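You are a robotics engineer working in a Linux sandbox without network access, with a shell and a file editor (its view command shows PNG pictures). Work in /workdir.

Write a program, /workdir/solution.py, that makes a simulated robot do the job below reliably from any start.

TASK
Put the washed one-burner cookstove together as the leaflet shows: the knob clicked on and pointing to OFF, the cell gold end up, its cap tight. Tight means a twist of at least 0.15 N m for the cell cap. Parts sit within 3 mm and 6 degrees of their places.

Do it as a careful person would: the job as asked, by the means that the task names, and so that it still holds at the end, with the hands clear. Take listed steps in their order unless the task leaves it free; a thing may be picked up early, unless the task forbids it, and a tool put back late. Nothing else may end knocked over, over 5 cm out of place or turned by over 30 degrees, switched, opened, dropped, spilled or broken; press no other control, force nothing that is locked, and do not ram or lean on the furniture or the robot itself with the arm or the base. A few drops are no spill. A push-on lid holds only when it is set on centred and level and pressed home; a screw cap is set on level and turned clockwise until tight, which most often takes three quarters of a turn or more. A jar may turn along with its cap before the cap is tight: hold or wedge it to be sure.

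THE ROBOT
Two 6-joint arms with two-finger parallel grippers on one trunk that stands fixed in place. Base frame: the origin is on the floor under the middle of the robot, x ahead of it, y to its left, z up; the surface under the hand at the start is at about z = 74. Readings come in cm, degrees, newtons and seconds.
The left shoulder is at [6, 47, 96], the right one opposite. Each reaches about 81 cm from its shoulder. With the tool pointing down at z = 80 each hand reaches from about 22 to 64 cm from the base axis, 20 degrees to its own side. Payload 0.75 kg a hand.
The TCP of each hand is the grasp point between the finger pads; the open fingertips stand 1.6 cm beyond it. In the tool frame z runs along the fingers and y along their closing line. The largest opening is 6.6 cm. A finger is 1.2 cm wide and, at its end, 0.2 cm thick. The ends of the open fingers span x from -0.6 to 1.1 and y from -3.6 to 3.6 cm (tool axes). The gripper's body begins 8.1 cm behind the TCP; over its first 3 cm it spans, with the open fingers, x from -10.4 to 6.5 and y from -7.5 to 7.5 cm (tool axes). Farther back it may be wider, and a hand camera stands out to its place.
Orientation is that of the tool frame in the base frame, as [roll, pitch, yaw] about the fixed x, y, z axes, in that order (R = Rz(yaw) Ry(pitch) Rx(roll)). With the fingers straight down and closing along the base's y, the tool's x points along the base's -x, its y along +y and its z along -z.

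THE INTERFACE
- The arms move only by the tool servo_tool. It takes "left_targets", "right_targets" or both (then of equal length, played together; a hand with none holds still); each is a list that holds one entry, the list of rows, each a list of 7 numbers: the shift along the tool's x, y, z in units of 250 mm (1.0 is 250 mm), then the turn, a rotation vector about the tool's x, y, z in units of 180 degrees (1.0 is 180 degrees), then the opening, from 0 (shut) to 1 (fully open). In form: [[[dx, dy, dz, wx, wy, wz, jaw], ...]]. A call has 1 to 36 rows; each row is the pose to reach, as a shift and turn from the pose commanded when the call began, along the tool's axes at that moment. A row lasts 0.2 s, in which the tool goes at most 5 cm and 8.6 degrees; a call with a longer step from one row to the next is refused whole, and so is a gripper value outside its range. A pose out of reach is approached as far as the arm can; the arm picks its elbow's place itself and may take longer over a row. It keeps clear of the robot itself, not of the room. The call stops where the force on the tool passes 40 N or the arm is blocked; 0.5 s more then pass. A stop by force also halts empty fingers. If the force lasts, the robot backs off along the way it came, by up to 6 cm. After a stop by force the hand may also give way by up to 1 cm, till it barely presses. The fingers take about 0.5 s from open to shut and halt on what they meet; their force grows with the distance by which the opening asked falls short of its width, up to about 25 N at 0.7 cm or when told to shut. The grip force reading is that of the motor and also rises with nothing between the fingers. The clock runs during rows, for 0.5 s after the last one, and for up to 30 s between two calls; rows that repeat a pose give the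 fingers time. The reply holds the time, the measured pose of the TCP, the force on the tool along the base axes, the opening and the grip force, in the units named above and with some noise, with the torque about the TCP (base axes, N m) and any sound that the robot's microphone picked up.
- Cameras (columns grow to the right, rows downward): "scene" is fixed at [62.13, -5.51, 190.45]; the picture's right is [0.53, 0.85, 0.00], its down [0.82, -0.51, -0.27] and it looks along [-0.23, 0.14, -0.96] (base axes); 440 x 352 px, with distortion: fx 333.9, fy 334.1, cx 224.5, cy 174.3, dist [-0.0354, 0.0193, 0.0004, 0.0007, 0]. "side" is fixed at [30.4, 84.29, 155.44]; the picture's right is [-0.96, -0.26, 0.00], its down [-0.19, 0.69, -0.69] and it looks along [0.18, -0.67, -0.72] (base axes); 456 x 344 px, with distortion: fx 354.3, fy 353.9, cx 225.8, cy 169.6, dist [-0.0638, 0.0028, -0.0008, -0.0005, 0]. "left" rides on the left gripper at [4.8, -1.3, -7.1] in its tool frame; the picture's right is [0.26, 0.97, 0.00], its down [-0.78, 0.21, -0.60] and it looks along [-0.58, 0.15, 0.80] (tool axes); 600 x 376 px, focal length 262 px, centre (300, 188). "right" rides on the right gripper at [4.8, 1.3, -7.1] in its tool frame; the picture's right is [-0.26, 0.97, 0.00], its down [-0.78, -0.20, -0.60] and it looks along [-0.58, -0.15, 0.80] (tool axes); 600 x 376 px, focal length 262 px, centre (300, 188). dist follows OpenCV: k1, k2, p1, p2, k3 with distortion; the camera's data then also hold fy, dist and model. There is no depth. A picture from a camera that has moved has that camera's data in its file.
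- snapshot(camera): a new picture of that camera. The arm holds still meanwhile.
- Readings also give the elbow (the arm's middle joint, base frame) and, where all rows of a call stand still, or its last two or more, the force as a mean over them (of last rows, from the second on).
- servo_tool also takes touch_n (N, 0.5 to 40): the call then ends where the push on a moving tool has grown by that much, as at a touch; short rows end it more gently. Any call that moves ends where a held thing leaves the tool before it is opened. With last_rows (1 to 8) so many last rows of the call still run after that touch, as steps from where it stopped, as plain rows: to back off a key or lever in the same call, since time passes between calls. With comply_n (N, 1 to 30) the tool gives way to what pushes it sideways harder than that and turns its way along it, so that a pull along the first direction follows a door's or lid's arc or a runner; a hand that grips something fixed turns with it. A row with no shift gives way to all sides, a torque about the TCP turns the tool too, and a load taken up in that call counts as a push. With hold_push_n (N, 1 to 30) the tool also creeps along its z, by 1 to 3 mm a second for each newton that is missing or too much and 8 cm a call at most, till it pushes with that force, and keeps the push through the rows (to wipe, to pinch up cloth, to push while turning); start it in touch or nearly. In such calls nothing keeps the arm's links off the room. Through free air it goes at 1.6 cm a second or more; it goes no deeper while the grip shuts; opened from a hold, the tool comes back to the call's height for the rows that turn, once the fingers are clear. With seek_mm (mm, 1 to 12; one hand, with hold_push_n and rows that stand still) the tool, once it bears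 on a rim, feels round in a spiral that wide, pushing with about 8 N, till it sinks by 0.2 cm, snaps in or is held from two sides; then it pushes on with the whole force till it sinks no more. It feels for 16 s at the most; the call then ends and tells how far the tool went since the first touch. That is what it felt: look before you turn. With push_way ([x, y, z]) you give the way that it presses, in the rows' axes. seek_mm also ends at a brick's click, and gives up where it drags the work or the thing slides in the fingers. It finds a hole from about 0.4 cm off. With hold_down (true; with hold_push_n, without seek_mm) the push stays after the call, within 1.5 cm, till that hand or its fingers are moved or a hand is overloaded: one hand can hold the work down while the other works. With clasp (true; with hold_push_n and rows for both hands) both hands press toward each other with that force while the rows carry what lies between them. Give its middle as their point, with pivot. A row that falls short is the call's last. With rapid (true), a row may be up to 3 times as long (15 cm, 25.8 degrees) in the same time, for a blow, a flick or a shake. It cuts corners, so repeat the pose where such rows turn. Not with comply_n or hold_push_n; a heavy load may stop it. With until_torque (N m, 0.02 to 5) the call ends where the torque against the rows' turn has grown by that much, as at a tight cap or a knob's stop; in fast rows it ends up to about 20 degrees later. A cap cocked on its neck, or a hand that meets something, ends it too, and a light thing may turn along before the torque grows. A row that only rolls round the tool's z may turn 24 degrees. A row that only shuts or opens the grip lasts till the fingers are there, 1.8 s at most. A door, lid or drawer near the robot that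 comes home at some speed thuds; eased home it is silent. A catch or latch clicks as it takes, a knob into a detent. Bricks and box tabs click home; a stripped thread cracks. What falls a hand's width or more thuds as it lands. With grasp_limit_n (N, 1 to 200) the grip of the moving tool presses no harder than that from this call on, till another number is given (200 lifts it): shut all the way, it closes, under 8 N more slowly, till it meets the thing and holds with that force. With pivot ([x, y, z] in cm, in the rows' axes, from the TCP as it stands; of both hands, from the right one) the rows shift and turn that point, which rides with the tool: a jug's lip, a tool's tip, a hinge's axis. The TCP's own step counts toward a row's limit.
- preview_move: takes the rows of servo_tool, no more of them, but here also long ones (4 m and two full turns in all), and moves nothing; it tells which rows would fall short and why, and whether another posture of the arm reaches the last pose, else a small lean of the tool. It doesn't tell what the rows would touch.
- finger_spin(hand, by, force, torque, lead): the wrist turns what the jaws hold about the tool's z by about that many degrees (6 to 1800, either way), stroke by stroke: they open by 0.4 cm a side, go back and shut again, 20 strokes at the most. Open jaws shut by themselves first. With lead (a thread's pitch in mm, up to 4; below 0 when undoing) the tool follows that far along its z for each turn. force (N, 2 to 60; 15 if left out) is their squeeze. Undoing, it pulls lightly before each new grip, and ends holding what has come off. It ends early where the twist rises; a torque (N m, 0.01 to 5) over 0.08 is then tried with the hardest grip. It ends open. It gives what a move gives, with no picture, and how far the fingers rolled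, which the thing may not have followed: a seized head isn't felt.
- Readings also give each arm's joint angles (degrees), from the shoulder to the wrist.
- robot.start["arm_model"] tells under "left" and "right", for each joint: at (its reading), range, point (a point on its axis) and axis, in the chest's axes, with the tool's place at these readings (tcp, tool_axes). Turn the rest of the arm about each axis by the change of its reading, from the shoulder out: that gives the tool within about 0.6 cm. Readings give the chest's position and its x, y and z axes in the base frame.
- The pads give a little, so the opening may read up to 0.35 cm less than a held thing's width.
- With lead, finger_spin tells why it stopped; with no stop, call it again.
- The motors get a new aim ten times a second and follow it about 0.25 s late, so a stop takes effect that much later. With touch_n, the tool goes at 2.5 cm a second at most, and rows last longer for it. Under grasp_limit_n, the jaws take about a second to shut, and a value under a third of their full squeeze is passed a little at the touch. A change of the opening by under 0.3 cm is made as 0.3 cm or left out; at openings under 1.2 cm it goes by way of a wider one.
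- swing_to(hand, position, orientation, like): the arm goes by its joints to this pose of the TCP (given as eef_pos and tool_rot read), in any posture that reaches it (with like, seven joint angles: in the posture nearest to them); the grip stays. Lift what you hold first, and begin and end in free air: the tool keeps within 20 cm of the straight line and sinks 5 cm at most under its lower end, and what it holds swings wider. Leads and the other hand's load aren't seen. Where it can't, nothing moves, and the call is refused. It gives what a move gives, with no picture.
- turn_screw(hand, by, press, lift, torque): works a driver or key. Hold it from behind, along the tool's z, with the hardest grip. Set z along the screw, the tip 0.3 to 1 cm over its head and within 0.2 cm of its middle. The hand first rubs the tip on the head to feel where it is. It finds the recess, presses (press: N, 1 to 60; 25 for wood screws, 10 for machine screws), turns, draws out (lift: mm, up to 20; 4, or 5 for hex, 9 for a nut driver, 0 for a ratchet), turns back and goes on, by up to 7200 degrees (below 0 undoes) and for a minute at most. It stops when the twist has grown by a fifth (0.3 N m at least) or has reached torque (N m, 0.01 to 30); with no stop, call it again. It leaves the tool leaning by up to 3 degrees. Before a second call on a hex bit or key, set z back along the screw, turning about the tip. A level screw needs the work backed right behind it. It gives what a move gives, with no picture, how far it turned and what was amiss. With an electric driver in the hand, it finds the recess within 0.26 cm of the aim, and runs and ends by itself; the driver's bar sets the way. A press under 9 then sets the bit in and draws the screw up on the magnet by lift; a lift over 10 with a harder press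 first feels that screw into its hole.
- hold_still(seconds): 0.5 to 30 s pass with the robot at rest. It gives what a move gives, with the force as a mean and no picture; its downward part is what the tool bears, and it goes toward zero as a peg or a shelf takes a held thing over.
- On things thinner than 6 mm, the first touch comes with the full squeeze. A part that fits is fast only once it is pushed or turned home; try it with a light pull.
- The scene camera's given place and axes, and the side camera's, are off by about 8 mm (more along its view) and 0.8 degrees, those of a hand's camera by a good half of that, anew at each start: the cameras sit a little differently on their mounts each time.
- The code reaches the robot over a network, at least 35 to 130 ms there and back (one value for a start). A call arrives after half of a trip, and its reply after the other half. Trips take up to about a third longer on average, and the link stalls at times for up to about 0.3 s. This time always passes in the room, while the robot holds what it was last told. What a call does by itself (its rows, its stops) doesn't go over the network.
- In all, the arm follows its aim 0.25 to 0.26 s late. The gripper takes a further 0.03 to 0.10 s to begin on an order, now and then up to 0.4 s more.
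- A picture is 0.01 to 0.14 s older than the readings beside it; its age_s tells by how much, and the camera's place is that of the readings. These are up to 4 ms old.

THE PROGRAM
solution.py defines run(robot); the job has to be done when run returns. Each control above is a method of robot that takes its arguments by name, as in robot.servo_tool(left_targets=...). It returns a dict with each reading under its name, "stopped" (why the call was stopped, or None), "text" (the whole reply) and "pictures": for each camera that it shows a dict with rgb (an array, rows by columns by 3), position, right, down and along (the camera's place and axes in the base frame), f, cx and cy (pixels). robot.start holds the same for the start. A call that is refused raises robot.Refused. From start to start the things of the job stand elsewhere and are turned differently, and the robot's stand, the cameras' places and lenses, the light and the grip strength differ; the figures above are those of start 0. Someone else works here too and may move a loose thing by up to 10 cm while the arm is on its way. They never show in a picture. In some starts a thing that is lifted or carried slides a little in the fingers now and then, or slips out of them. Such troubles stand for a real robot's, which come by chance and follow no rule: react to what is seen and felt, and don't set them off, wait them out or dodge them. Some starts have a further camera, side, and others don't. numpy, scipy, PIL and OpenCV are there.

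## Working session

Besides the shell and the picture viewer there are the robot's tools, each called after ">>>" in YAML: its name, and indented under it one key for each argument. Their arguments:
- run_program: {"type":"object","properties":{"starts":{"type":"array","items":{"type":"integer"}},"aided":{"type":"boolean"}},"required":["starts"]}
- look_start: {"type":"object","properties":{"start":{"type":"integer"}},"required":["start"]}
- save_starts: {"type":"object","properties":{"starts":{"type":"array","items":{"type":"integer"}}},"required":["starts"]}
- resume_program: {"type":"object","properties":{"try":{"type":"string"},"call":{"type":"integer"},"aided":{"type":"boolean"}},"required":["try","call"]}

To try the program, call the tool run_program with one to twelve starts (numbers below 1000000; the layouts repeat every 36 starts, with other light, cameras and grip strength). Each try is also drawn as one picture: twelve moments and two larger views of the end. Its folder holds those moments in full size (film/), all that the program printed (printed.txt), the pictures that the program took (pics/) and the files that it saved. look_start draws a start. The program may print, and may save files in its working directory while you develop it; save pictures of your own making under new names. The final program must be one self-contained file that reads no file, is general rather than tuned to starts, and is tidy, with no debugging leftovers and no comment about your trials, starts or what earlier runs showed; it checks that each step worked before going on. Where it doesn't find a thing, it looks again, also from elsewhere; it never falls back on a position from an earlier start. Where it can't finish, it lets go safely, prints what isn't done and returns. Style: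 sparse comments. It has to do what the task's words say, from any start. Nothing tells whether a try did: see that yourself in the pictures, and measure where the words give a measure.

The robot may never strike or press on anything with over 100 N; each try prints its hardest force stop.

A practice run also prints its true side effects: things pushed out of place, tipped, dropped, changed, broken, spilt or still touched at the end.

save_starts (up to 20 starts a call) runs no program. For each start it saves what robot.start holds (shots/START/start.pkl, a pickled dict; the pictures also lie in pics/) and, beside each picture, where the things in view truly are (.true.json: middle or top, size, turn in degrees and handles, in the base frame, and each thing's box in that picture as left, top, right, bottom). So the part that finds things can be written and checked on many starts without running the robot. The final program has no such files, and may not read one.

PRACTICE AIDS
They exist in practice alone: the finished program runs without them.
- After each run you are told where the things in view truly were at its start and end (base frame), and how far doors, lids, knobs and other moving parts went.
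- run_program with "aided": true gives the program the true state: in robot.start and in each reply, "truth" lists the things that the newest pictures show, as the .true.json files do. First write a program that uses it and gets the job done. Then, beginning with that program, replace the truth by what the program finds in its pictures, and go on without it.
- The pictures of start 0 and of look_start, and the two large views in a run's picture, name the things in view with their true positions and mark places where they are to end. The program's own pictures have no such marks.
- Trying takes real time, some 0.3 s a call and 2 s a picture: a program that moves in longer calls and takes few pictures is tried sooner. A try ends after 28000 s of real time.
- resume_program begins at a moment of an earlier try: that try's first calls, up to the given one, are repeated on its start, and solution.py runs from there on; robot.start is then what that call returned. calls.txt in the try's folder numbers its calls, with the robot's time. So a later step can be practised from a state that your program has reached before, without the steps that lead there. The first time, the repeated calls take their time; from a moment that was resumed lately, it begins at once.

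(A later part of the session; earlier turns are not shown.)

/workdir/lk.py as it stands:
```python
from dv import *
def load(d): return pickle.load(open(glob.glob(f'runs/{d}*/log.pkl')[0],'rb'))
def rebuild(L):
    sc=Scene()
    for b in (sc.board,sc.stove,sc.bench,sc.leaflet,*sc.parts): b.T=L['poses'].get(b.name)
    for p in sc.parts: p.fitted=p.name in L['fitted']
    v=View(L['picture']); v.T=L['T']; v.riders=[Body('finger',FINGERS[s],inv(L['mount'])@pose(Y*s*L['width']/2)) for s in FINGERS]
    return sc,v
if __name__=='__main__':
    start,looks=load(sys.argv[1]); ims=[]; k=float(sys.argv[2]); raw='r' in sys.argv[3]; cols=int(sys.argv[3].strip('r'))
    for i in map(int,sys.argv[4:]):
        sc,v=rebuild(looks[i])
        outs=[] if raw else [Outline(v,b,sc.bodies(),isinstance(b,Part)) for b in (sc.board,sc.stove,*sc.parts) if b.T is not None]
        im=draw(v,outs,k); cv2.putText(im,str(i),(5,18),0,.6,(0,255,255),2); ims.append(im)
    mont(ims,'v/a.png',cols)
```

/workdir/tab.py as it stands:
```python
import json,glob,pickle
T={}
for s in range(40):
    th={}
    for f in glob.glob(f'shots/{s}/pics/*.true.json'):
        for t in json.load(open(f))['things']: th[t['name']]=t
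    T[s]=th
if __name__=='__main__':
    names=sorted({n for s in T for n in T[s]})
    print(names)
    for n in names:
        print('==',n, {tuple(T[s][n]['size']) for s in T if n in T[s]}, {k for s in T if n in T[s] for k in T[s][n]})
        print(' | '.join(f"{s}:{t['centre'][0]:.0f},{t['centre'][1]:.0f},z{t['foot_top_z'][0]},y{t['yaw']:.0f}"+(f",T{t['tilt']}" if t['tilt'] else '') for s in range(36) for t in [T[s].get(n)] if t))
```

```bash
cd /workdir && cat src/e_scene.py src/f_plan.py
```

```text
# ---------------------------------------------------------------- finding things

SEEN = .38
NEAR, WIDE = (10, 5, 3, 2), (24, 14, 8, 5, 3, 2)
CELL = .5
GRID = np.stack(np.meshgrid(np.arange(10, 90, CELL), np.arange(-70, 78, CELL), indexing='ij'), -1)
KERNEL = np.stack(np.meshgrid(*[np.arange(-50, 50.1, CELL)] * 2, indexing='ij'), -1)


def grown(mask):
    return cv2.dilate(mask.astype(np.uint8), np.ones((3, 3))) > 0


class Survey:
    """Where a view shows a material that the known bodies don't account for, and how far it sees."""

    def __init__(self, view, bodies):
        self.view = view
        pixels = np.stack(np.meshgrid(*(np.arange(0, n, 2.) for n in view.size)), -1)
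        depth, material, owner = (a.reshape(pixels.shape[:2]) for a in cast(
            view.fingers() + bodies, view.T[:3, 3], view.rays(pixels.reshape(-1, 2))))
        blind = (owner >= 0) & (owner < len(view.riders)) | (material == OTHER) & bool(bodies)
        self.depth = np.where(grown(blind), 0, depth)
        tone, plain = tones(view.rgb[::2, ::2]), np.isin(material, (WOOD, BENCH, STEEL))
        if plain.sum() > 500:
            tone -= np.median(tone[plain] - TONE[material[plain]], axis=0)
        else:
            tone -= np.median(tone[tone[..., 0] > np.percentile(tone[..., 0], 35)], axis=0) - TONE[OTHER]
        odds = {m: (1 + (((tone - TONE[m]) / SPREAD[m]) ** 2).sum(-1) / 10) ** -8 / SPREAD[m].prod()
                for m in (DARK, STEEL, WOOD, STAIN, BENCH, BRASS, RED, BLUE)}
        total = sum(odds.values())
        self.likeness = {m: chance / total * ~grown(material == m) for m, chance in odds.items()}

    def sample(self, points, materials):
        pixels, away = self.view.project(points), np.linalg.norm(points - self.view.T[:3, 3], axis=-1)
        column, row = np.moveaxis(np.clip(pixels + 1, 0, self.view.size - 1).astype(int) // 2, -1, 0)
        weight = self.view.shows(pixels) * (self.depth[row, column] > away - .3) * 30 / np.maximum(away, 20)
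        return sum(self.likeness[m][row, column] for m in materials) * weight, weight


def shares(surveys, materials, heights, *masks):
    """For each mask laid on each place of the grid, the share of it that looks like these materials."""
    points = np.dstack([GRID, np.broadcast_to(heights, GRID.shape[:2])])
    like, seen = np.sum([s.sample(points, materials) for s in surveys], axis=0)
    return [cv2.filter2D(like, -1, mask / mask.sum(), borderType=cv2.BORDER_CONSTANT)
            / (cv2.filter2D(seen, -1, mask / mask.sum(), borderType=cv2.BORDER_CONSTANT) + .08) for mask in masks]


def peaks(score, count, least):
    score = score.copy()
    for _ in range(count):
        at = np.unravel_index(score.argmax(), score.shape)
        if score[at] < least:
            return
        yield at
        score[np.linalg.norm(GRID - GRID[at], axis=-1) < 3] = 0


class Scene:
    """Where everything is thought to be."""

    def __init__(self):
        self.board, self.stove = Body('board', BOARD), Body('stove', STOVE)
        self.bench, self.leaflet = Body('bench', WORKBENCH), Body('leaflet', LEAFLET)
        self.stand = Body('stand', ROBOT_STAND, pose())
        self.parts = parts_in_order()

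    def bodies(self, *without):
        return [b for b in (self.board, self.stove, self.bench, self.leaflet, self.stand, *self.parts)
                if b.T is not None and b not in without]

    def set_board(self, T):
        self.board.T = self.bench.T = self.leaflet.T = T
        self.stove.T = T @ STOVE_ON_BOARD

    def find_board(self, views):
        surveys, top, best = [Survey(view, []) for view in views], BENCH_Z + BOARD_THICKNESS, (0, None)
        for yaw in range(-20, 21, 4):
            x, y = np.moveaxis(KERNEL @ turn(Z, yaw)[:2, :2], -1, 0)
            outside = np.maximum(abs(x) - 16.5, abs(y) - 41)
            stove = np.maximum(abs(x - 1) - 14, abs(y) - 12.5)
            inner, outer = shares(surveys, [WOOD], top, (abs(outside + 3) < 3) & (stove > 4), abs(outside - 2) < 2)
            steel, beside = shares(surveys, [STEEL], top + STOVE_HEIGHT, stove < 0, abs(stove - 1.5) < 1.5)
            score = inner - outer + (steel - beside) / 2
            for at in peaks(score, 1, max(best[0], .5)):
                best = score[at], pose((*GRID[at], top), turn(Z, yaw))
        if best[0]:
            self.set_board(best[1])
            for reaches in ((5,), (3, 2)):
                fit([(view, self.board) for view in views if not view.riders],
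                    [Free(self.board, give((1, 1, .001), (.001, .001, 3)))], self.bodies(), reaches)
                self.set_board(self.board.T)
        return best[0] > 0

    def take_bearings(self, arm, view):
        """The first fit of a hand's camera, which may be far off what its arm reads."""
        starts = [nudged(arm.pose(), np.r_[0, 0, 0, 4 * axis]) @ arm.mount for axis in (0 * Z, X, Y, Z, -X, -Y, -Z)]
        quality, camera = best_fit(starts, arm.camera_doubt(), view, [(view, self.board), (view, self.stove)],
                                   self.bodies(), (24, 16, 8, 4, 2))
        if quality > .45:
            arm.learn(camera)
        return quality > .45

    def seat(self, part):
        return self.stove.T @ part.seat

    def ground(self, places):
        """The height of the stove, board or bench at these places."""
        points = np.concatenate([places, 0 * places[..., :1]], -1)
        x, y, _ = np.moveaxis(carry(inv(self.board.T), points), -1, 0)
        u, v, _ = np.moveaxis(carry(inv(self.stove.T), points), -1, 0)
        return (BENCH_Z + BOARD_THICKNESS * ((abs(x) < 16.5) & (abs(y) < 41))
                + STOVE_HEIGHT * ((abs(u + 4) < 14) & (abs(v) < 12.5)))

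    def place_camera(self, arm, view):
        """Fits the view to the stove, the parts on it and the board, and tells how well. The stove may have slid."""
        fitted = [(part, inv(self.stove.T) @ part.T) for part in self.parts if part.fitted]
        pairs = [(view, body) for body in (self.board, self.stove, *(part for part, _ in fitted))]
        doubt, expected, fingers, bodies = arm.camera_doubt(), view.T, view.riders, self.bodies(arm.load)
        if arm.load:
            view.riders = fingers + [Body('load', arm.load.solids, inv(arm.mount) @ arm.grip)]
        J = np.vstack([Outline(*pair, bodies).slopes(view.T[:3, 3]) for pair in pairs])
        wide = np.clip(3 * np.sqrt(((J @ doubt) * J).sum(1).max(initial=0)), 16, 45)
        trials = []
        for reaches in ((9, 5, 3), (wide, wide / 2, 8, 5, 3)):
            view.T = expected
            trials.append((agreement(fit(pairs, [Free(view, doubt * (1 + 3 * len(trials)))], bodies, reaches)), view.T))
            if trials[-1][0] > .7:
                break
        view.T = expected
        frees = [Free(view, doubt), Free(self.stove, give((.04, .04, .001), (.001, .001, .1)))]
        frees += [Free(part, give(.04, (.4, .4, 2))) for part, _ in fitted]
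        view.T = max(trials, key=lambda trial: trial[0])[1]
        quality = agreement(fit(pairs, frees, bodies, (3, 2)))
        if quality > .35:
            arm.learn(frees[0])
        else:
            view.T, self.stove.T = expected, frees[1].prior
        for part, on_stove in fitted:
            part.T = self.stove.T @ on_stove
        view.riders = fingers
        return quality

    def refit(self, part, views, doubt, reaches):
        """Fits a part to the views; tells how well it agrees with them."""
        return agreement(fit([(view, part) for view in views], [Free(part, doubt)], self.bodies(), reaches))

    def confirm(self, part, view, expected, doubt, wide):
        """Takes a part to be near its expected pose, unless a wider search from where it was does clearly better."""
        trials = []
        for part.T, spread, reaches, favour in ((expected, doubt, NEAR, .08), (expected, wide, NEAR, 0), (part.T, wide, WIDE, 0)):
            quality = self.refit(part, [view], spread, reaches)
            trials.append((quality + favour, quality, part.T))
        _, quality, part.T = max(trials, key=lambda trial: trial[0])
        return quality

    def place_load(self, arm, view):
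        """Finds how a part lies in the fingers, between which it can slide and swivel."""
        part, tool = arm.load, arm.pose()
        lever = part.T[:3, 3] - carry(tool, TIP - .5 * Z)
        quality = self.confirm(part, view, part.T, give(.05, (.4, .8, .4), tool[:3, :3], lever),
                               give((.4, .05, .4), (3, 8, 3), tool[:3, :3], lever))
        arm.grip = inv(tool) @ part.T
        return quality

    def set_down(self, part, views, reaches=(3, 2, 2)):
        """Fits a loose part so that it rests on something, and squarely if it seems nearly so."""
        up = part.T[:3, 2]
        square = min((Z, -Z, unit(up * (1, 1, 0) + 1e-6 * X)), key=lambda way: angle(up, way))
        slant = 4 if angle(up, square) > 7 else .05
        if slant < 1:
            part.T = turned_about(part.T, part.middle(), turn_onto(up, square))
        corners, eye = carry(part.T, part.corners), part.middle() + 200 * Z
        rays, foot = unit(corners - eye), corners[corners[:, 2].argmin()]
        gaps = np.r_[eye[2] + cast(self.bodies(part), eye, rays)[0] * rays[:, 2], BENCH_Z] - foot[2]
        lever = part.T[:3, 3] - foot
        part.T = raised(part.T, gaps[np.abs(gaps).argmin()])
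        return self.refit(part, views, give((.4, .4, .02), (slant, slant, 5), lever=lever), reaches)

    def settle(self, part, views, *searches):
        """Fits a loose part where it is, and also freely with each of these searches; keeps the best."""
        start = part.T
        trials = [(self.set_down(part, views, (8, 5, 3, 2)) + .03, part.T)]
        for reaches in searches:
            part.T = start
            trials.append((self.refit(part, views, self.vague(part), reaches) - .15, part.T))
            trials.append((self.set_down(part, views), part.T))
        quality, part.T = max(trials, key=lambda trial: trial[0])
        return quality

    def check_seat(self, part, view):
        """Finds out whether a part that was put on its seat sits there; tells how well it is seen."""
        seat = self.seat(part)
        spin = heading((inv(seat) @ part.T)[:3, 0])
        quality = self.confirm(part, view, seat @ pose(R=turn(Z, spin)), give((.2, .2, .01), (.05, .05, 3)),
                               give(.4, 25 / part.radius, lever=part.T[:3, 3] - part.middle()))
        off = inv(seat) @ part.T
        shift = carry(off, Z * part.height / 2) - Z * part.height / 2
        part.fitted = (quality > SEEN and np.hypot(*shift[:2]) < .24 and shift[2] < .3 and angle(off[:3, 2], Z) < 5
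                       and (not part.period or abs(wrap(heading(off[:3, 0]), part.period)) < 4))
        if part.fitted:
            part.T = seat @ pose(shift * (1, 1, 0), turn(Z, heading(off[:3, 0])))
        return quality

    def spots(self, part, surveys):
        """The places that have the colour and about the size of a part."""
        r = np.linalg.norm(KERNEL, axis=-1)
        inner, outer, height = part.patch
        like, around = shares(surveys, part.materials, self.ground(GRID) + height,
                              (r >= inner) & (r <= outer), abs(r - part.radius - 1.9) < .7)
        return [GRID[at] for at in peaks(like - around, 6, .2)]

    def laid(self, part, place, R):
        low = (part.corners @ R.T)[:, 2].min()
        return pose((*place - R[:2, 2] * part.height / 2, self.ground(place) - low), R)

    def guess(self, part, place, surveys, tilts):
        """The best pose of a part near a place, and how well it agrees with the pictures."""
        point = np.r_[place, self.ground(place) + part.patch[2]] + part.patch[1] * np.array([X, Y, -X, -Y])
        surveys = sorted(surveys, key=lambda s: -s.sample(point, part.materials)[1].sum())[:3]
        views, trials = [s.view for s in surveys], []
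        for tilt in tilts:
            for way, spin in itertools.product(range(0, 360, 360 if tilt % 180 == 0 else 90 if tilt < 30 else 45),
                                               np.linspace(0, part.period, 6 if part.period else 1, endpoint=False)):
                part.T = self.laid(part, place, turn(turn(Z, way) @ X, tilt) @ turn(Z, spin))
                trials.append((self.refit(part, views[:2], self.vague(part), (8, 4)), part.T))
        finals = []
        for _, part.T in sorted(trials, key=lambda trial: -trial[0])[:3]:
            finals.append((self.settle(part, views, (5, 3, 2)), part.T))
        part.T = None
        return max(finals, key=lambda trial: trial[0])

    def vague(self, part):
        return give(1, np.array([50, 50, 120]) / part.radius, lever=part.T[:3, 3] - part.middle())

    def find_parts(self, views, wanted):
        """Looks for the wanted parts in the views, first standing or leaning, then lying in any way."""
        for tilts, enough in (((0,), .7), ((0, 25), .66), ((0, 25, 55, 90, 125, 160, 180), .5)):
            missing = [part for part in wanted if part.T is None]
            if not missing:
                break
            surveys = [Survey(view, self.bodies()) for view in views]
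            guesses = [(*self.guess(part, place, surveys, tilts), part)
                       for part in missing for place in self.spots(part, surveys)]
            self.guesses = getattr(self, 'guesses', []) + [guesses]
            for quality, T, part in sorted(guesses, key=lambda guess: -guess[0]):
                middle = carry(T, Z * part.height / 2)
                taken = any(p.T is not None and p.materials & part.materials and np.hypot(*(p.middle() - middle)[:2]) < 2.5
                            for p in missing)
                if part.T is None and quality > enough and not taken:
                    part.T = T


# ---------------------------------------------------------------- planning

def box_points(*spans, gap=1.4):
    axes = [np.linspace(a, b, int(np.ceil((b - a) / gap)) + 1) for a, b in spans]
    return np.array([p for p in itertools.product(*axes) if any(v in span for v, span in zip(p, spans))])


def hand_points(side, jaw):
    """Points on the hand, and the room that each of them needs."""
    blade = np.array([np.linspace(a, b, 12) for a, b in zip(*np.split(FINGERS[1][0].corners, 2))]).reshape(-1, 3)
    one = np.vstack([blade, FINGER_ROOT]) + Y * jaw / 2
    points = np.vstack([one, one * (1, -1, 1), HAND_BODY, HAND_CAMERA * (1, -side, 1)])
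    return points, np.interp(-points[:, 2], (-1.6, 6), (.05, .75))


FINGER_ROOT = box_points((-2.6, 3), (.6, 3), (-6.4, -5))
HAND_CAMERA = box_points((4.2, 6.4), (.4, 2.4), (-8.8, -6.8))
HAND_BODY = np.vstack([box_points((-2.6, 2.6), (-7.5, 7.5), (-10.6, -7.9)),
                       box_points((-10.4, -5), (-2.4, 2.4), (-14, -10.1)),
                       box_points((-4.5, 3), (-3, 3), (-22, -12), gap=2.6)])
STANDOFF = 3.5
HOVER = 1.3
SHORT = .35
REGRIP_COST = 8.


def leaning(way, tilt):
    return turn(Z, way) @ turn(Y, -tilt) @ DOWN


def backed(T, distance):
    return T @ pose(-distance * Z)


def jaw_for(part):
    return min(part.width + 1.5, OPENING)


def holds(part):
    """The ways to take a part: how awkward each is, and the tool's pose in the part's frame."""
    def pinch(tilt, x=0):
        R = leaning(0, tilt)
        tip = (x + .35 * R[0, 2], 0, part.tips + .5 * abs(R[0, 2]))
        return pose(tip - R @ TIP, R)

    if part.name == 'drip dish':
        turns = [leaning(0, 33) @ turn(Z, spin) for spin in (90, -90)]
        return [(0, pose((-6.52, 0, part.tips) - R @ TIP, R)) for R in turns]
    tilts = (0, 6, 12, 18, 24, 30, 35, 40, 45, -10, -20, -30, -40, -50, -60)
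    ways = [((tilt / 22) ** 2, pinch(tilt, -4.5 * (part.name == 'pan support'))) for tilt in tilts]
    if part.name == 'knob':
        ways += [(cost, pose(R=turn(Z, 180)) @ hold) for cost, hold in ways]
    return ways


class Planner:
    """Chooses hands, grips and ways that are in reach and clear of the scene."""

    def __init__(self, scene, arms):
        self.scene, self.arms = scene, arms

    def room(self, arm, T, jaw, without=None, loaded=False):
        points, needs = hand_points(arm.side, jaw)
        if loaded:
            points = np.vstack([points, carry(arm.grip, arm.load.corners)])
            needs = np.r_[needs, np.zeros(len(points) - len(needs))]
        points = carry(T, points)
        return min((body.distance(points) - needs).min() for body in self.scene.bodies(without))

    def strain(self, arm, T, slack=0):
        q = arm.posture(T)
        spare = np.minimum(q - LOWEST, HIGHEST - q)
        if spare.min() < -10 * slack:
            return np.inf
        return (np.clip(1 - spare / 16, 0, 1) ** 2).sum() * 3 + (q[3] / 60) ** 2 + (q[5] / 130) ** 2

    def best_turn(self, arm, part, T, hold, lift, slack=0):
        """Of the poses that hold a part at T in this way, the easiest: its cost and the tool's pose."""
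        options = []
        for spin in range(0, 360, part.period or 15):
            tool = T @ pose(R=turn(Z, spin)) @ hold
            if tool[2, 2] < -.3 and arm.reaches(tool, -10 * slack):
                poses = tool, raised(tool, lift), backed(tool, STANDOFF)
                options.append((max(self.strain(arm, T, slack) for T in poses), tool))
        best = np.inf, None
        for strain, tool in sorted(options, key=lambda option: option[0]):
            if strain >= best[0]:
                break
            room = self.room(arm, tool, jaw_for(part), part)
            if room > -slack:
                wide = min(self.room(arm, backed(tool, d), jaw_for(part) + .6, part) for d in (.7, STANDOFF))
                cost = strain + 5 * max(0, .5 - wide)
                if wide > -.25 - slack and cost < best[0]:
                    best = cost, tool
        return best

    def landing(self, arm, part, goal, hold, depth, slack=0):
        """How the arm best sets a held part on a goal: the cost and the part's pose. The dish may land edge first."""
        out = unit(hold[:3, 2] * (1, 1, 0))
        for tilt in (0, 4, 7, 10, 12) if part.name == 'drip dish' else (0,):
            tipped = turned_about(hold, -6.2 * out, turn(np.cross(out, Z), tilt))
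            cost, tool = self.best_turn(arm, part, raised(goal, SHORT), tipped, depth + HOVER - SHORT, slack)
            if tool is not None:
                return cost, raised(tool, -SHORT) @ inv(hold)
        return np.inf, None

    def rests(self, part):
        """Where a part can be put down to be taken anew, by either hand, and how deep it goes in there."""
        if part.name == 'drip dish':
            return []
        if part.name == 'pan support':
            return [(self.scene.seat(part) @ pose(R=turn(Z, yaw)), part.depth) for yaw in (30, 45, 60)]
        yaws = OFF + np.array((0, -40, 40, -140, 140) if part.period else (0,))
        poses = [self.scene.stove.T @ pose((-14.8, y, 0), turn(Z, yaw)) for y in (-2.2, 1) for yaw in yaws]
        others = self.scene.bodies(part, self.scene.stove)
        return [(T, 0) for T in poses if all(b.distance(carry(T, part.corners)).min() > .6 for b in others)]

    def move(self, part):
        """The next move of a part: the arm, the tool's pose to take it, and its rest, or None for its seat."""
        ways = [(arm, hold) for arm in self.arms for _, hold in holds(part)]
        awkward = np.array([cost for _ in self.arms for cost, _ in holds(part)])
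        taking = [self.best_turn(arm, part, part.T, hold, part.lift) for arm, hold in ways]
        take = awkward + [cost for cost, _ in taking]
        put = np.array([self.landing(arm, part, self.scene.seat(part), hold, part.depth)[0] for arm, hold in ways])
        options = [((take + put).min(), (take + put).argmin(), None)]
        if options[0][0] > REGRIP_COST:
            for rest, depth in self.rests(part):
                there = np.array([self.best_turn(arm, part, rest, hold, depth + HOVER)[0] if useful else np.inf
                                  for (arm, hold), useful in zip(ways, np.isfinite(np.minimum(take, put)))])
                options.append(((take + there).min() + (there + awkward + put).min() + REGRIP_COST,
                                (take + there).argmin(), (rest, depth)))
        cost, k, rest = min(options, key=lambda option: option[0])
        self.cost = cost
        if np.isinf(cost):
            raise Setback('no grip in reach takes it to its seat')
        return ways[k][0], taking[k][1], rest

    def upright_grip(self, part):
        """The arm and the tool's pose that take a part most nearly from above."""
        options = [(4 * awkward + cost, arm, tool) for arm in self.arms for awkward, hold in holds(part)
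                   for cost, tool in [self.best_turn(arm, part, part.T, hold, 0)]]
        cost, arm, tool = min(options, key=lambda option: option[0])
        if np.isinf(cost):
            raise Setback('it is out of reach')
        return arm, tool

    def stroke(self, part):
        """The arm and the tool's pose from which a part can be turned far clockwise, and by how many degrees."""
        options = []
        for arm, (awkward, hold) in itertools.product(self.arms, holds(part)[:5]):
            tools = [part.T @ pose(R=turn(Z, -spin)) @ hold for spin in range(0, 360, 10)]
            strains = [max(self.strain(arm, T), self.strain(arm, backed(T, STANDOFF))) for T in tools]
            free = [np.isfinite(strain) and self.room(arm, T, jaw_for(part), part) > 0 for T, strain in zip(tools, strains)]
            for first in range(36):
                span = 10 * ((free[first:] + free[:first] + [False]).index(False) - 1)
                options.append((span - 60 * awkward - 10 * min(strains), arm, tools[first], span))
        _, arm, tool, span = max(options, key=lambda option: option[0])
        if span < 30:
            raise Setback('it is out of reach')
        return arm, tool, span

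    def lifted(self, arm, T, height):
        """The posture with the TCP at least that high, drawn in as far as its reach asks."""
        T = raised(T, max(0, height - T[2, 3]))
        wrist = backed(T, HAND)[:3, 3] - arm.shoulder - arm.error[:3]
        excess = max(0, np.hypot(*wrist[:2]) - np.sqrt(59.3 ** 2 - wrist[2] ** 2))
        return np.clip(arm.posture(pose(-excess * unit(wrist * (1, 1, 0))) @ T), LOWEST, HIGHEST)

    def way(self, arm, goal):
        """Postures that lead to the goal over whatever stands between."""
        start, end, options = arm.pose(), arm.posture(goal), []
        low = min(start[2, 3], goal[2, 3])
        for height in (None, *np.arange(low + 2, max(low + 8, 104), 2.5)):
            knots = [self.lifted(arm, T, height) for T in (start, goal) if height] + [end]
            poses = [arm.pose(q) for a, b in zip([arm.q] + knots, knots)
                     for q in np.linspace(a, b, int(np.abs((b - a) * (1, 1, 1, .4, .4, .3)).max() / 1.5) + 2)]
            rooms = np.array([self.room(arm, T, max(arm.jaw, arm.width), arm.load, bool(arm.load)) for T in poses])
            gone = np.r_[0, np.cumsum([np.linalg.norm(b[:2, 3] - a[:2, 3]) for a, b in zip(poses, poses[1:])])]
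            needed = np.minimum(1.6, np.minimum(rooms[0] + .25 * gone, rooms[-1] + .25 * (gone[-1] - gone)) - .3)
            options.append(((rooms - needed).min(), knots))
            if options[-1][0] > 0:
                break
        return max(options, key=lambda option: option[0])[1]

    def viewpoint(self, arm, point, distance, way):
        """A pose from which the camera sees a point between the fingers, looking about that way."""
        options = []
        for swerve, tilt in itertools.product(range(-60, 61, 20), (-20, -10, 0, 10, 20, 30)):
            R = leaning(way + swerve, tilt)
            T = pose(point - R @ (TIP + unit(TIP - arm.mount[:3, 3]) * distance), R)
            options.append((self.strain(arm, T) + (swerve / 25) ** 2 + (tilt / 15 + .4) ** 2, T))
        for cost, T in sorted(options, key=lambda option: option[0]):
            if np.isfinite(cost) and self.room(arm, T, OPENING) > 1.2:
                return T
```

```bash
cd /workdir && cat src/g_job.py; cat mk.py dev_full.py dev_log.py ed.py
```

```text
# ---------------------------------------------------------------- the job

# Places on the left half of the board to look at, and the way to look.
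ROUND = (((-10, 4), -40), ((-12, 22), -80), ((-12, 34), -80), ((-6, 42), -40), ((-12, 32), 0), ((-6, 20), 0), ((0, 22), -40))
ASIDE = [0 * Z, 0 * Z, *(turn(Z, way) @ X * (.11 + way / 6000) for way in range(0, 720, 100))]
TIGHT = .28


class Lost(Setback):
    """A part is not where it was thought to be."""


class Job:
    def __init__(self, robot):
        self.robot, self.scene = robot, Scene()
        self.arms = left, right = Arm(robot, 'left'), Arm(robot, 'right')
        left.other, right.other = right, left
        self.planner = Planner(self.scene, self.arms)
        self.last_seen, self.twists, self.origin = {}, [], None

    def park(self, arm):
        home = pose((33, 44 * arm.side, 103), leaning(-6 * arm.side, 0))
        if np.linalg.norm(offset(home, arm.pose())[:3]) > 6:
            arm.sweep(*self.planner.way(arm, home))

    def travel(self, arm, T):
        self.park(arm.other)
        arm.sweep(*self.planner.way(arm, T), pace=.7 if arm.load else 1)
        arm.fall_in_step()
        arm.set_jaw(arm.jaw)

    def overview(self):
        return View(self.robot.snapshot(camera='scene')['pictures']['scene'])

    def look(self, arm):
        view = arm.view()
        if arm.load:
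            self.scene.place_load(arm, view)
        self.scene.place_camera(arm, view)
        return view

    def look_at(self, arm, point, distance, way):
        T = self.planner.viewpoint(arm, point, distance, way)
        if T is None:
            return []
        arm.jaw = OPENING
        self.travel(arm, T)
        return [self.look(arm)]

    def find_stove(self):
        scene = self.scene
        if not scene.find_board([View(self.robot.start['pictures']['scene'])]):
            raise Setback('the stove is not in sight')
        for arm in self.arms:
            scene.take_bearings(arm, arm.view(self.robot.start['pictures'][arm.name]))

    def look_round(self):
        views = []
        for arm in self.arms:
            for (x, y), way in ROUND:
                views += self.look_at(arm, carry(self.scene.board.T, (x, y * arm.side, 1)), 19, way * arm.side)
        return views

    def search(self, part, last):
        """Looks for a part where it was last, then wherever the scene camera shows its like, then all round."""
        scene, views = self.scene, []

        def found_near(place):
            point = np.r_[place, scene.ground(place) + 1]
            for arm in sorted(self.arms, key=lambda arm: np.linalg.norm(point - arm.shoulder)):
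                way = heading(point - arm.shoulder)
                new = self.look_at(arm, point, 15, way - 35) + self.look_at(arm, point, 15, way + 35)
                if new:
                    views.extend(new)
                    scene.find_parts(views, [part])
                    break
            return part.T is not None

        if last is not None and found_near(last[:2]):
            return
        for arm in self.arms:
            self.park(arm)
        if any(found_near(place) for place in scene.spots(part, [Survey(self.overview(), scene.bodies())])[:3]):
            return
        scene.find_parts(views + self.look_round(), [part])
        if part.T is None:
            raise Setback('it is nowhere to be seen')

    def grasp(self, arm, part, tool):
        hold = inv(part.T) @ tool
        arm.jaw = min(jaw_for(part) + .6, OPENING)
        self.travel(arm, backed(tool, STANDOFF))
        view = self.look(arm)
        if not part.fitted:
            before = part.T
            if self.scene.settle(part, [view], NEAR, WIDE) < SEEN:
                part.T = before
                raise Lost('it is not where it was seen')
            if self.planner.room(arm, part.T @ hold, jaw_for(part), part) < -.2 or not arm.reaches(part.T @ hold, -6):
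                raise Setback('it needs another grip')
        tool, arm.jaw = part.T @ hold, jaw_for(part)
        for gap, within in ((1.9, .12), (0, .18)):
            arm.glide(backed(tool, gap))
            arm.trim(TIP, carry(backed(tool, gap), TIP), within)
        if np.linalg.norm(carry(arm.pose(), TIP) - carry(tool, TIP)) > .5:
            raise Lost('the fingers met something on their way')
        arm.set_jaw(0)
        if not arm.holds(part):
            raise Lost('the fingers did not close on it')

    def take(self, arm, part, tool):
        across = (inv(tool) @ part.T)[1, 3]
        self.grasp(arm, part, tool)
        part.fitted, self.origin = False, part.T
        arm.load, arm.grip = part, inv(arm.pose()) @ part.T
        arm.grip[1, 3] = across
        arm.glide(raised(arm.pose(), part.lift), step=.6)
        self.look(arm)

    def put(self, arm, rest):
        """Sets the load on a rest or, with none, on its seat; where it catches on the rim, it tries a little aside."""
        scene, part = self.scene, arm.load
        seat = scene.seat(part), part.depth
        for target, slack in itertools.product((rest or seat, *self.planner.rests(part), (self.origin, 0)), (0, .5)):
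            _, goal = self.planner.landing(arm, part, target[0], inv(arm.grip), target[1], slack)
            if goal is not None:
                break
        else:
            raise Setback('it lies badly in the fingers')
        on_stove, depth = inv(scene.stove.T) @ goal, target[1]
        self.travel(arm, raised(goal, depth + HOVER) @ inv(arm.grip))
        self.look(arm)
        for aside in ASIDE:
            arm.glide(raised(scene.stove.T @ pose(aside) @ on_stove, depth + .35) @ inv(arm.grip), step=.3)
            self.look(arm)
            goal = scene.stove.T @ pose(aside) @ on_stove
            if np.linalg.norm(offset(goal, part.T)[3:]) > 2.5:
                arm.glide(raised(goal, depth + .35) @ inv(arm.grip), step=.3)
            arm.trim(arm.grip[:3, 3], goal[:3, 3] + (depth + .3) * Z, .06 if depth else .3)
            if arm.lower(goal) < max(.45, depth - 1):
                break
        else:
            raise Setback('it does not go into its seat')
        self.let_go(arm, part)
        view = self.look(arm)
        if (scene.check_seat(part, view) if target is seat else scene.settle(part, [view], NEAR, WIDE)) < SEEN:
            raise Lost('it did not stay where it was put')

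    def let_go(self, arm, part):
        arm.load = None
        arm.set_jaw(max(jaw_for(part), arm.width))
        arm.glide(backed(arm.pose(), STANDOFF), step=.6)

    def fit_part(self, part):
        if part.T is None:
            self.search(part, self.last_seen.get(part))
        arm, rest = next((arm for arm in self.arms if arm.load), None), None
        if arm is None:
            arm, tool, rest = self.planner.move(part)
            self.take(arm, part, tool)
        self.put(arm, rest)

    def click_on(self, knob):
        """Presses the knob, harder step by step, till it is heard to snap on."""
        arm, tool = self.planner.upright_grip(knob)
        self.grasp(arm, knob, tool)
        seat = self.scene.seat(knob)
        arm.glide(raised(turned_about(arm.pose(), seat[:3, 3], turn_onto(knob.T[:3, 0], seat[:3, 0])), -.4))
        for depth in (.7, .6, .5, .5, .5, .5, .5):
            if not arm.heard_snap:
                arm.press(depth)
        arm.relax()
        self.let_go(arm, knob)

    def tighten(self, cap):
        """One stroke of screwing the cap down; tells whether it ended with the cap tight."""
        arm, tool, span = self.planner.stroke(cap)
        self.grasp(arm, cap, tool)
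        width, grown = arm.width, 0
        while span > 0 and grown < TIGHT and arm.width > width - .25:
            step = min(span, 5 if self.twists and self.twists[-1] - np.median(self.twists[:12]) > .1 else 20)
            self.twists.append(arm.twist(cap.T[:3, 3], step))
            grown, span = self.twists[-1] - np.median(self.twists[:12]), span - step
            cap.T = raised(cap.T, -THREAD_PITCH * step / 360)
        arm.relax()
        self.let_go(arm, cap)
        return grown >= TIGHT

    def recover(self, part, lost):
        """Gets the hands clear after a setback, with the part if it is still held."""
        for arm in self.arms:
            if arm.load and not arm.holds(part):
                arm.load, lost = None, True
            if arm.pose()[2, 3] < 95:
                if arm.load:
                    arm.glide(raised(arm.pose(), part.lift))
                else:
                    self.let_go(arm, part)
            arm.fall_in_step()
        if lost and part.T is not None and not part.fitted:
            self.last_seen[part], part.T = part.middle(), None

    def finish(self, part):
        """Works on one part till it is on the stove as it should be, or the tries are spent."""
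        setback = None
        for arm in self.arms:
            arm.heard_snap = False
        for _ in range(16):
            try:
                if setback:
                    setback, lost = None, isinstance(setback, Lost)
                    self.recover(part, lost)
                if not part.fitted:
                    self.fit_part(part)
                elif part.name == 'knob' and not any(arm.heard_snap for arm in self.arms):
                    self.click_on(part)
                elif part.name != 'cap' or self.tighten(part):
                    return True
            except Setback as why:
                print(f'{part.name}: {why}')
                setback = why
        return False

    def assemble(self):
        self.find_stove()
        self.scene.find_parts(self.look_round(), self.scene.parts)
        for part in self.scene.parts:
            if not self.finish(part):
                break
        for arm in self.arms:
            self.park(arm)


def run(robot):
    Job(robot).assemble()
import sys,glob,pickle
s=''.join(open(f).read() for f in sorted(glob.glob('src/*.py')))+open('dev_log.py').read()
if len(sys.argv)>2: s+="STATE='%s'\n"%pickle.load(open(glob.glob(f'runs/{sys.argv[2]}*/states.pkl')[0],'rb'))[int(sys.argv[3])].hex()
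s+=open(sys.argv[1]).read(); compile(s,'s','exec'); open('solution.py','w').write(s)
def body(robot): Job(robot).assemble()
run=harness(body)


import pickle, time, traceback
np.set_printoptions(suppress=True, precision=2, linewidth=200)
TNAMES={'drip dish':'drip dish','mixing tube':'mixing tube','brass burner ring':'brass ring','burner top':'burner top','pan support':'pan support','knob collar':'collar','igniter cell':'cell','burner knob':'knob','cell cap':'cap','one-burner stove body':'stove','burner parts board':'board','burner leaflet':'leaflet'}
class Dev:
    states={}; lines=[]; sends=[]; looks=[]; truth={}; calls=0; t=0; job=None; depth=0; last=None; start=None
def say(*a):
    Dev.lines.append(f'{Dev.calls:4d} {Dev.t:6.1f} '+'  '*Dev.depth+' '.join(str(x) for x in a))
def note_truth(r):
    t=r.get('truth')
    if t:
        for e in (t['things'] if isinstance(t,dict) else t):
            if e['name'] in TNAMES: Dev.truth[TNAMES[e['name']]]=dict(e,call=Dev.calls)
class Spy:
    def __init__(self,robot): self.r=robot; self.start=robot.start; self.Refused=robot.Refused; note_truth(robot.start); Dev.start=dict(robot.start)
    def __getattr__(self,name):
        f=getattr(self.r,name)
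        def call(**k):
            if Dev.job and hasattr(Dev.job,'planner'): Dev.states[Dev.calls]=save_state(Dev.job)
            r=f(**k); Dev.calls+=1; Dev.t=r.get('t',Dev.t); note_truth(r); Dev.last=r
            extra={a:b for a,b in r.items() if not a.startswith(('left','right','chest')) and a not in('t','text','pictures','truth') and b}
            text=[l for l in r['text'].split('\n') if l and not l.startswith(('left_','right_','chest','t:','truth','left joints allow','right joints allow'))]
            if name!='snapshot' and (extra or text): say('**',name,extra,text)
            return r
        return call
def world():
    sc=Dev.job.scene
    return pose((*Dev.truth['board']['centre'][:2],75.2))@inv(sc.board.T) if 'board' in Dev.truth else np.eye(4)
def versus(p):
    sc=Dev.job.scene
    if p.T is None: return p.name+' unknown'
    rel=inv(sc.seat(p))@p.T; s=f'{p.name} seat {rel[:3,3]} tilt {turn_vector(turn_onto(Z,rel[:3,2]))[:2].round(1)}'+(f' yaw {wrap(heading(rel[:3,0]),p.period):.1f}' if p.period else '')
    e=Dev.truth.get(p.name)
    if e and e['call']>=Dev.calls-1: s+=f" | true {e['centre']} T{e['tilt']} y{e['yaw']} err {carry(world(),p.middle())-e['centre']}"
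    return s
def trace(cls,name,after=None,before=None):
    f=getattr(cls,name)
    def g(self,*a,**k):
        if before: say('>',name,before(self,*a,**k)); Dev.depth+=1
        try: r=f(self,*a,**k)
        except Setback as e:
            if not hasattr(e,'told'): say('!! Setback',name,e); e.told=1
            raise
        finally:
            if before: Dev.depth-=1
        t=after and after(self,r,*a,**k)
        if t: say(name,t)
        return r
    setattr(cls,name,g)
def state(a):
    s=f"lag {(a.ordered-a.read)[:3,3]} F {a.reading('wrist_force').round()} w {a.width:.2f}"
    if a.load: s+=f" load {(inv(Dev.job.scene.seat(a.load))@a.load.T)[:3,3]}"
    return s
def after_look(job,view,arm):
    sc=job.scene
    Dev.looks.append(dict(call=Dev.calls,arm=arm.name,picture=Dev.last['pictures'][arm.name],T=view.T,mount=arm.mount,width=arm.width,q=arm.q,error=arm.error.copy(),load=arm.load and arm.load.name,
        poses={b.name:b.T for b in sc.bodies()},fitted=[p.name for p in sc.parts if p.fitted],truth=dict(Dev.truth),prior=Dev.prior))
    return f"#{len(Dev.looks)-1} {arm.name} q {arm.q.round()} cam {Dev.cam}"+(' '+versus(arm.load) if arm.load else '')
def instrument():
    init=Job.__init__
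    def init2(self,robot): Dev.job=self; init(self,robot)
    Job.__init__=init2
    pc=Scene.place_camera
    def place_camera(self,arm,view):
        T0=arm.pose(); Dev.prior=(view.T,arm.camera_doubt()); o=pc(self,arm,view); Dev.cam=f'{o:.2f} {offset(arm.pose(),T0)}'; return o
    Scene.place_camera=place_camera
    trace(Job,'look',after_look)
    send=Arm.send
    def send2(a,orders,**k):
        q0,o0=a.q,a.joints(a.ordered); send(a,orders,**k)
        Dev.sends.append(dict(call=Dev.calls,arm=a.name,q0=q0,q=a.q,orders=np.array([o0]+[a.joints(T) for T in orders]),load=a.load and a.load.name,F=a.reading('wrist_force'),M=a.reading('moment'),by=[f.name for f in traceback.extract_stack()]))
    Arm.send=send2
    trace(Arm,'glide',lambda s,r,T,*a,**k:f'miss {offset(s.pose(),T)} '+state(s))
    trace(Arm,'press',lambda s,r,d:f'{d} '+state(s))
    trace(Arm,'relax',lambda s,r:state(s))
    trace(Arm,'twist',lambda s,r,c,d:f'{d} q7 {s.q[5]:.0f} M {r:.2f} '+state(s)+f' tip {carry(s.pose(),TIP)-c}')
    trace(Arm,'lower',lambda s,r,g:f'left {r:.2f}',lambda s,g:'')
    trace(Scene,'check_seat',lambda s,r,p,v:f'{r:.2f} fitted {p.fitted} '+versus(p))
    trace(Planner,'stroke',lambda s,r,p:f'{r[0].name} tilt {angle(r[1][:3,2],-Z):.0f} span {r[2]}')
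    trace(Job,'search',None,lambda s,p,l:p.name)
    trace(Job,'recover',None,lambda s,p,l:f'{p.name} {l}')
    trace(Job,'finish',lambda s,r,p:f'{p.name} {r}')
    trace(Arm,'trim',lambda s,r,p,g,w:f'miss {carry(s.pose(),p)-g} '+state(s),lambda s,p,g,w:carry(s.pose(),p)-g)
    trace(Arm,'set_jaw',lambda s,r,w,**k:f'{w:.1f} '+state(s))
    trace(Job,'travel',lambda s,r,a,T:f'{a.name} to {T[:3,3]} tilt {angle(T[:3,2],-Z):.0f} miss {offset(a.pose(),T)} '+state(a))
    trace(Scene,'settle',lambda s,r,p,v,*a:len(a)>1 and f'{r:.2f} '+versus(p))
    trace(Scene,'place_load',lambda s,r,a,v:f'{r:.2f} grip moved {offset(a.grip,Dev.grip)}',lambda s,a,v:setattr(Dev,'grip',a.grip) or '')
    trace(Scene,'find_parts',lambda s,r,v,w:'\n'+'\n'.join(versus(p) for p in w),lambda s,v,w:[p.name for p in w])
    trace(Planner,'move',lambda s,r,p:f'{p.name} {r[0].name} tilt {angle(r[1][:3,2],-Z):.0f} cost {s.cost:.1f} rest {r[2] is not None}')
    trace(Job,'grasp',None,lambda s,a,p,t:p.name)
def save_state(job):
    sc=job.scene; plain=lambda o:{k:v for k,v in o.__dict__.items() if k in('T','fitted','done','error','doubt','friction','jaw','grip','ordered','mount','out_of_step','twists','heard_snap')}
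    return pickle.dumps(([plain(o) for o in (job,*job.arms,sc.board,sc.stove,sc.bench,sc.leaflet,*sc.parts)],[a.load and a.load.name for a in job.arms],Dev.truth,Dev.calls))
def resume(robot,blob):
    things,loads,Dev.truth,Dev.calls=pickle.loads(bytes.fromhex(blob)); Arm.find_mount=lambda s:None
    job=Job(robot); sc=job.scene
    for o,d in zip((job,*job.arms,sc.board,sc.stove,sc.bench,sc.leaflet,*sc.parts),things): o.__dict__.update(d)
    for a,l in zip(job.arms,loads): a.load=l and [p for p in sc.parts if p.name==l][0]
    return job
def dump():
    pickle.dump(Dev.states,open('states.pkl','wb'))
    open('log.txt','w').write('\n'.join(l for l in Dev.lines if not l.endswith('> place_load '))+'\n')
    pickle.dump((Dev.start,Dev.looks),open('log.pkl','wb')); pickle.dump(Dev.sends,open('sends.pkl','wb'))
def from_truth(job):
    Wi=inv(world())
    for p in job.scene.parts:
        e=Dev.truth.get(p.name)
        if e and not e['tilt']: p.T=Wi@pose((*e['centre'][:2],e['foot_top_z'][0]),turn(Z,e['yaw']))
def harness(body):
    def run(robot):
        instrument()
        try: body(Spy(robot))
        except Exception: say(traceback.format_exc()); print(traceback.format_exc()[-600:])
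        finally: dump()
    return run
def sub(f,a,b):
    s=open(f).read(); assert s.count(a)==1,(f,a,s.count(a)); open(f,'w').write(s.replace(a,b))
G,M,V,A,S,P,J=['src/'+n+'.py' for n in 'a_geometry b_models c_vision d_arm e_scene f_plan g_job'.split()]
```

```bash
cd /workdir && cat dv.py h8.py h9.py sv.py; ls runs | tail -40; python3 -c "
from tab import *
for s in (14,18,21,28,26,27,6,9,13,24,33):
    print(s, [(k[:12],T[s][k]['centre'],T[s][k]['tilt'],T[s][k]['yaw']) for k in T[s] if k in ('igniter cell','burner knob','cell cap','burner parts board')])
" | tail -11
```

```text
import glob,pickle,time,sys
for f in sorted(glob.glob('src/*.py')): exec(compile(open(f).read(),f,'exec'))
from mont import mont
np.set_printoptions(suppress=True,precision=2,linewidth=200)
NAMES={'drip dish':'drip dish','mixing tube':'mixing tube','brass burner ring':'brass ring','burner top':'burner top','pan support':'pan support','knob collar':'collar','igniter cell':'cell','burner knob':'knob','cell cap':'cap','one-burner stove body':'stove','burner parts board':'board','burner leaflet':'leaflet'}
def draw(view,outs,k=2,box=None,gamma=0.7):
    im=cv2.resize((255*(view.rgb[:,:,::-1].clip(0,255)/255)**gamma).astype(np.uint8),None,fx=k,fy=k,interpolation=cv2.INTER_CUBIC)
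    for o in outs:
        if o.view is not view or not len(o.points): continue
        o.search(2); m,t=o.misses(1.5)
        for p,tt,c in zip(o.pixels()[0],t,o.crease):
            cv2.circle(im,tuple(np.round(((p+.5)*k-.5)*16).astype(int).clip(-99999,99999).tolist()),10,((255,200,0) if c else (0,255,0)) if tt>(.15 if c else .3) else (0,0,255),-1,cv2.LINE_AA,4)
    if box: im=im[max(0,int(box[1]*k)):int(box[3]*k),max(0,int(box[0]*k)):int(box[2]*k)]
    return np.ascontiguousarray(im)
from dv import *
exec(open('dev_log.py').read())
def revive(run,call):
    d=glob.glob(f'runs/{run}*')[0]; start,looks=pickle.load(open(d+'/log.pkl','rb')); st=pickle.load(open(d+'/states.pkl','rb'))
    class R: pass
    R.start=start; return resume(R,st[call].hex()),looks
if __name__=='__main__':
    job,_=revive(sys.argv[1],int(sys.argv[2])); arm=[a for a in job.arms if a.load][0]; p=arm.load
    print(inv(arm.grip)); print([h for c,h in holds(p)][:2])
    for sl in (0,.25,.5,1):
        c,g=job.planner.landing(arm,p,job.scene.seat(p),inv(arm.grip),p.depth,sl)
        print(sl,c, g is not None and (angle(g[:3,2],Z),arm.posture(raised(g,p.depth+HOVER)@inv(arm.grip)),job.planner.room(arm,g@inv(arm.grip),jaw_for(p),p)))
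from h8 import *
job,_=revive(sys.argv[1],int(sys.argv[2])); sc=job.scene; pl=job.planner; p=[p for p in sc.parts if p.name==sys.argv[3]][0]
print(p.T, inv(sc.stove.T)@p.T)
for arm in job.arms:
    for c,h in holds(p):
        rs=[]
        for spin in range(0,360,p.period or 15):
            tool=p.T@pose(R=turn(Z,spin))@h
            if tool[2,2]<-.3 and arm.reaches(tool):
                pts,needs=hand_points(arm.side,jaw_for(p)); pts=carry(tool,pts)
                d=[((b.distance(pts)-needs).min(),b.name,(b.distance(pts)-needs).argmin()) for b in sc.bodies(p)]
                rs.append(min(d))
        b=max(rs) if rs else None
        print(arm.name,round(c,1),round(heading((-h[2,2],h[0,2]))),'take',round(pl.best_turn(arm,p,p.T,h,p.lift)[0],1),'put',round(pl.landing(arm,p,sc.seat(p),h,p.depth)[0],1),b and (round(b[0],2),b[1],hand_points(arm.side,jaw_for(p))[0][b[2]]), arm.posture(p.T@h).round() if p.period else '')
from dv import *
from lk import rebuild
from tab import T as TR
import os
def survey(d):
    start,looks=pickle.load(open(d+'/log.pkl','rb')); s=int(d.split('start')[-1])
    L=[l for l in looks if not any(k in l['poses'] for k in NAMES.values() if k not in('stove','board','leaflet'))]
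    sc=rebuild(L[-1])[0]; views=[rebuild(l)[1] for l in L]
    tr={NAMES[k]:v for k,v in TR[s%36].items() if k in NAMES}; tr.update(L[-1]['truth']); tr.update(start.get('alltruth',{}))
    W=pose((*tr['board']['centre'][:2],75.2))@inv(sc.board.T)
    return start,sc,views,tr,W
def dirs(args): return [d for a in args for d in sorted(glob.glob(f'runs/{a}*'))]
def one(d):
    start,sc,views,tr,W=survey(d); t=time.time(); sc.find_parts(views,sc.parts); out=[]
    for p in sc.parts:
        e=tr.get(p.name)
        if not e: continue
        near=[(k,g[0]) for k,gs in enumerate(sc.guesses) for g in gs if g[2] is p and np.linalg.norm(carry(W@g[1],Z*p.height/2)-e['centre'])<.7]
        far=max([g[0] for gs in sc.guesses for g in gs if g[2] is p and np.linalg.norm(carry(W@g[1],Z*p.height/2)-e['centre'])>=.7],default=0)
        err=np.linalg.norm(carry(W,p.middle())-e['centre']) if p.T is not None else None
        bad='MISS' if err is None else 'WRONG' if err>.7 or abs(angle(p.T[:3,2],Z)-e['tilt'])>10 or p.period and abs(wrap(heading(p.T[:3,0])-e['yaw'],p.period))>15 else ''
        out.append(f"{p.name[-4:]} {max([q for k,q in near],default=0)*100:2.0f}/{far*100:2.0f}{bad}")
    return f"{d[5:]:12s} "+' '.join(out)+f' {time.time()-t:.0f}s'
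if __name__=='__main__':
    cv2.setNumThreads(1)
    from multiprocessing import Pool
    for r in Pool(2).imap(one,dirs(sys.argv[1:])): print(r,flush=True)
014_start14
014_start5
015_start27
016_start1
017_start4
018_start4
019_start4
020_start4
021_start0
021_start20
022_start0
022_start14
022_start16
022_start20
022_start5
022_start6
023_start38
023_start39
023_start44
023_start45
023_start46
023_start47
023_start49
023_start51
023_start54
023_start57
023_start60
023_start62
024_start41
024_start63
024_start64
024_start67
024_start69
024_start70
024_start74
024_start75
024_start80
024_start82
024_start85
024_start87
14 [('igniter cell', [37.1, -40.8, 75.3], 90, -177.0), ('burner knob', [48.4, -39.5, 76.1], 24, -94.0), ('cell cap', [28.8, -36.1, 76.4], 0, -91.0), ('burner parts', [45.0, 3.0, 75.7], 0, -90.0)]
18 [('igniter cell', [41.7, -37.2, 75.3], 90, 180.0), ('burner knob', [30.3, -18.7, 76.6], 0, 85.0), ('cell cap', [49.9, -34.6, 75.8], 22, -71.0), ('burner parts', [45.0, 8.0, 75.7], 0, -90.0)]
21 [('igniter cell', [48.3, -47.5, 75.3], 90, 0.0), ('burner knob', [27.1, -13.9, 76.1], 26, -128.0), ('cell cap', [37.3, -39.9, 76.4], 0, 72.0), ('burner parts', [45.0, -2.0, 75.7], 0, -90.0)]
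28 [('igniter cell', [31.3, -36.0, 75.3], 90, -5.0), ('burner knob', [28.9, -15.9, 76.6], 0, 46.0), ('cell cap', [47.0, -34.8, 75.8], 20, 28.0), ('burner parts', [45.0, 8.0, 75.7], 0, -90.0)]
26 [('igniter cell', [29.0, 0.3, 77.7], 0, 41.0), ('burner knob', [41.6, -35.3, 75.4], 0, 89.0), ('cell cap', [28.8, -6.2, 76.4], 0, -92.0), ('burner parts', [45.0, 8.0, 75.7], 0, -90.0)]
27 [('igniter cell', [28.7, -1.1, 77.7], 0, 96.0), ('burner knob', [30.0, -22.6, 76.6], 0, 5.0), ('cell cap', [46.0, -37.9, 76.4], 0, 162.0), ('burner parts', [45.0, 3.0, 75.7], 0, -90.0)]
6 [('igniter cell', [58.3, -47.9, 77.7], 0, -13.0), ('burner knob', [37.2, -16.2, 76.1], 28, -93.0), ('cell cap', [52.4, -35.3, 76.4], 0, 128.0), ('burner parts', [55.0, -7.0, 75.7], 0, -90.0)]
9 [('igniter cell', [37.3, -31.5, 77.7], 0, -4.0), ('burner knob', [31.9, -8.5, 76.0], 24, 151.0), ('cell cap', [49.2, -34.5, 75.8], 22, 18.0), ('burner parts', [50.0, 8.0, 75.7], 0, -90.0)]
13 [('igniter cell', [43.1, -43.1, 77.7], 0, -176.0), ('burner knob', [32.1, -23.4, 76.0], 27, -110.0), ('cell cap', [44.4, -49.3, 75.9], 24, -23.0), ('burner parts', [50.0, -7.0, 75.7], 0, -90.0)]
24 [('igniter cell', [30.6, -45.5, 76.5], 0, -127.0), ('burner knob', [27.4, -8.7, 76.1], 33, -154.0), ('cell cap', [43.8, -42.7, 76.4], 0, -54.0), ('burner parts', [45.0, -2.0, 75.7], 0, -90.0)]
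33 [('igniter cell', [48.4, -21.4, 77.7], 0, -55.0), ('burner knob', [37.2, -8.6, 76.1], 29, -72.0), ('cell cap', [41.4, -29.5, 75.8], 22, 14.0), ('burner parts', [55.0, 13.0, 75.7], 0, -90.0)]
```

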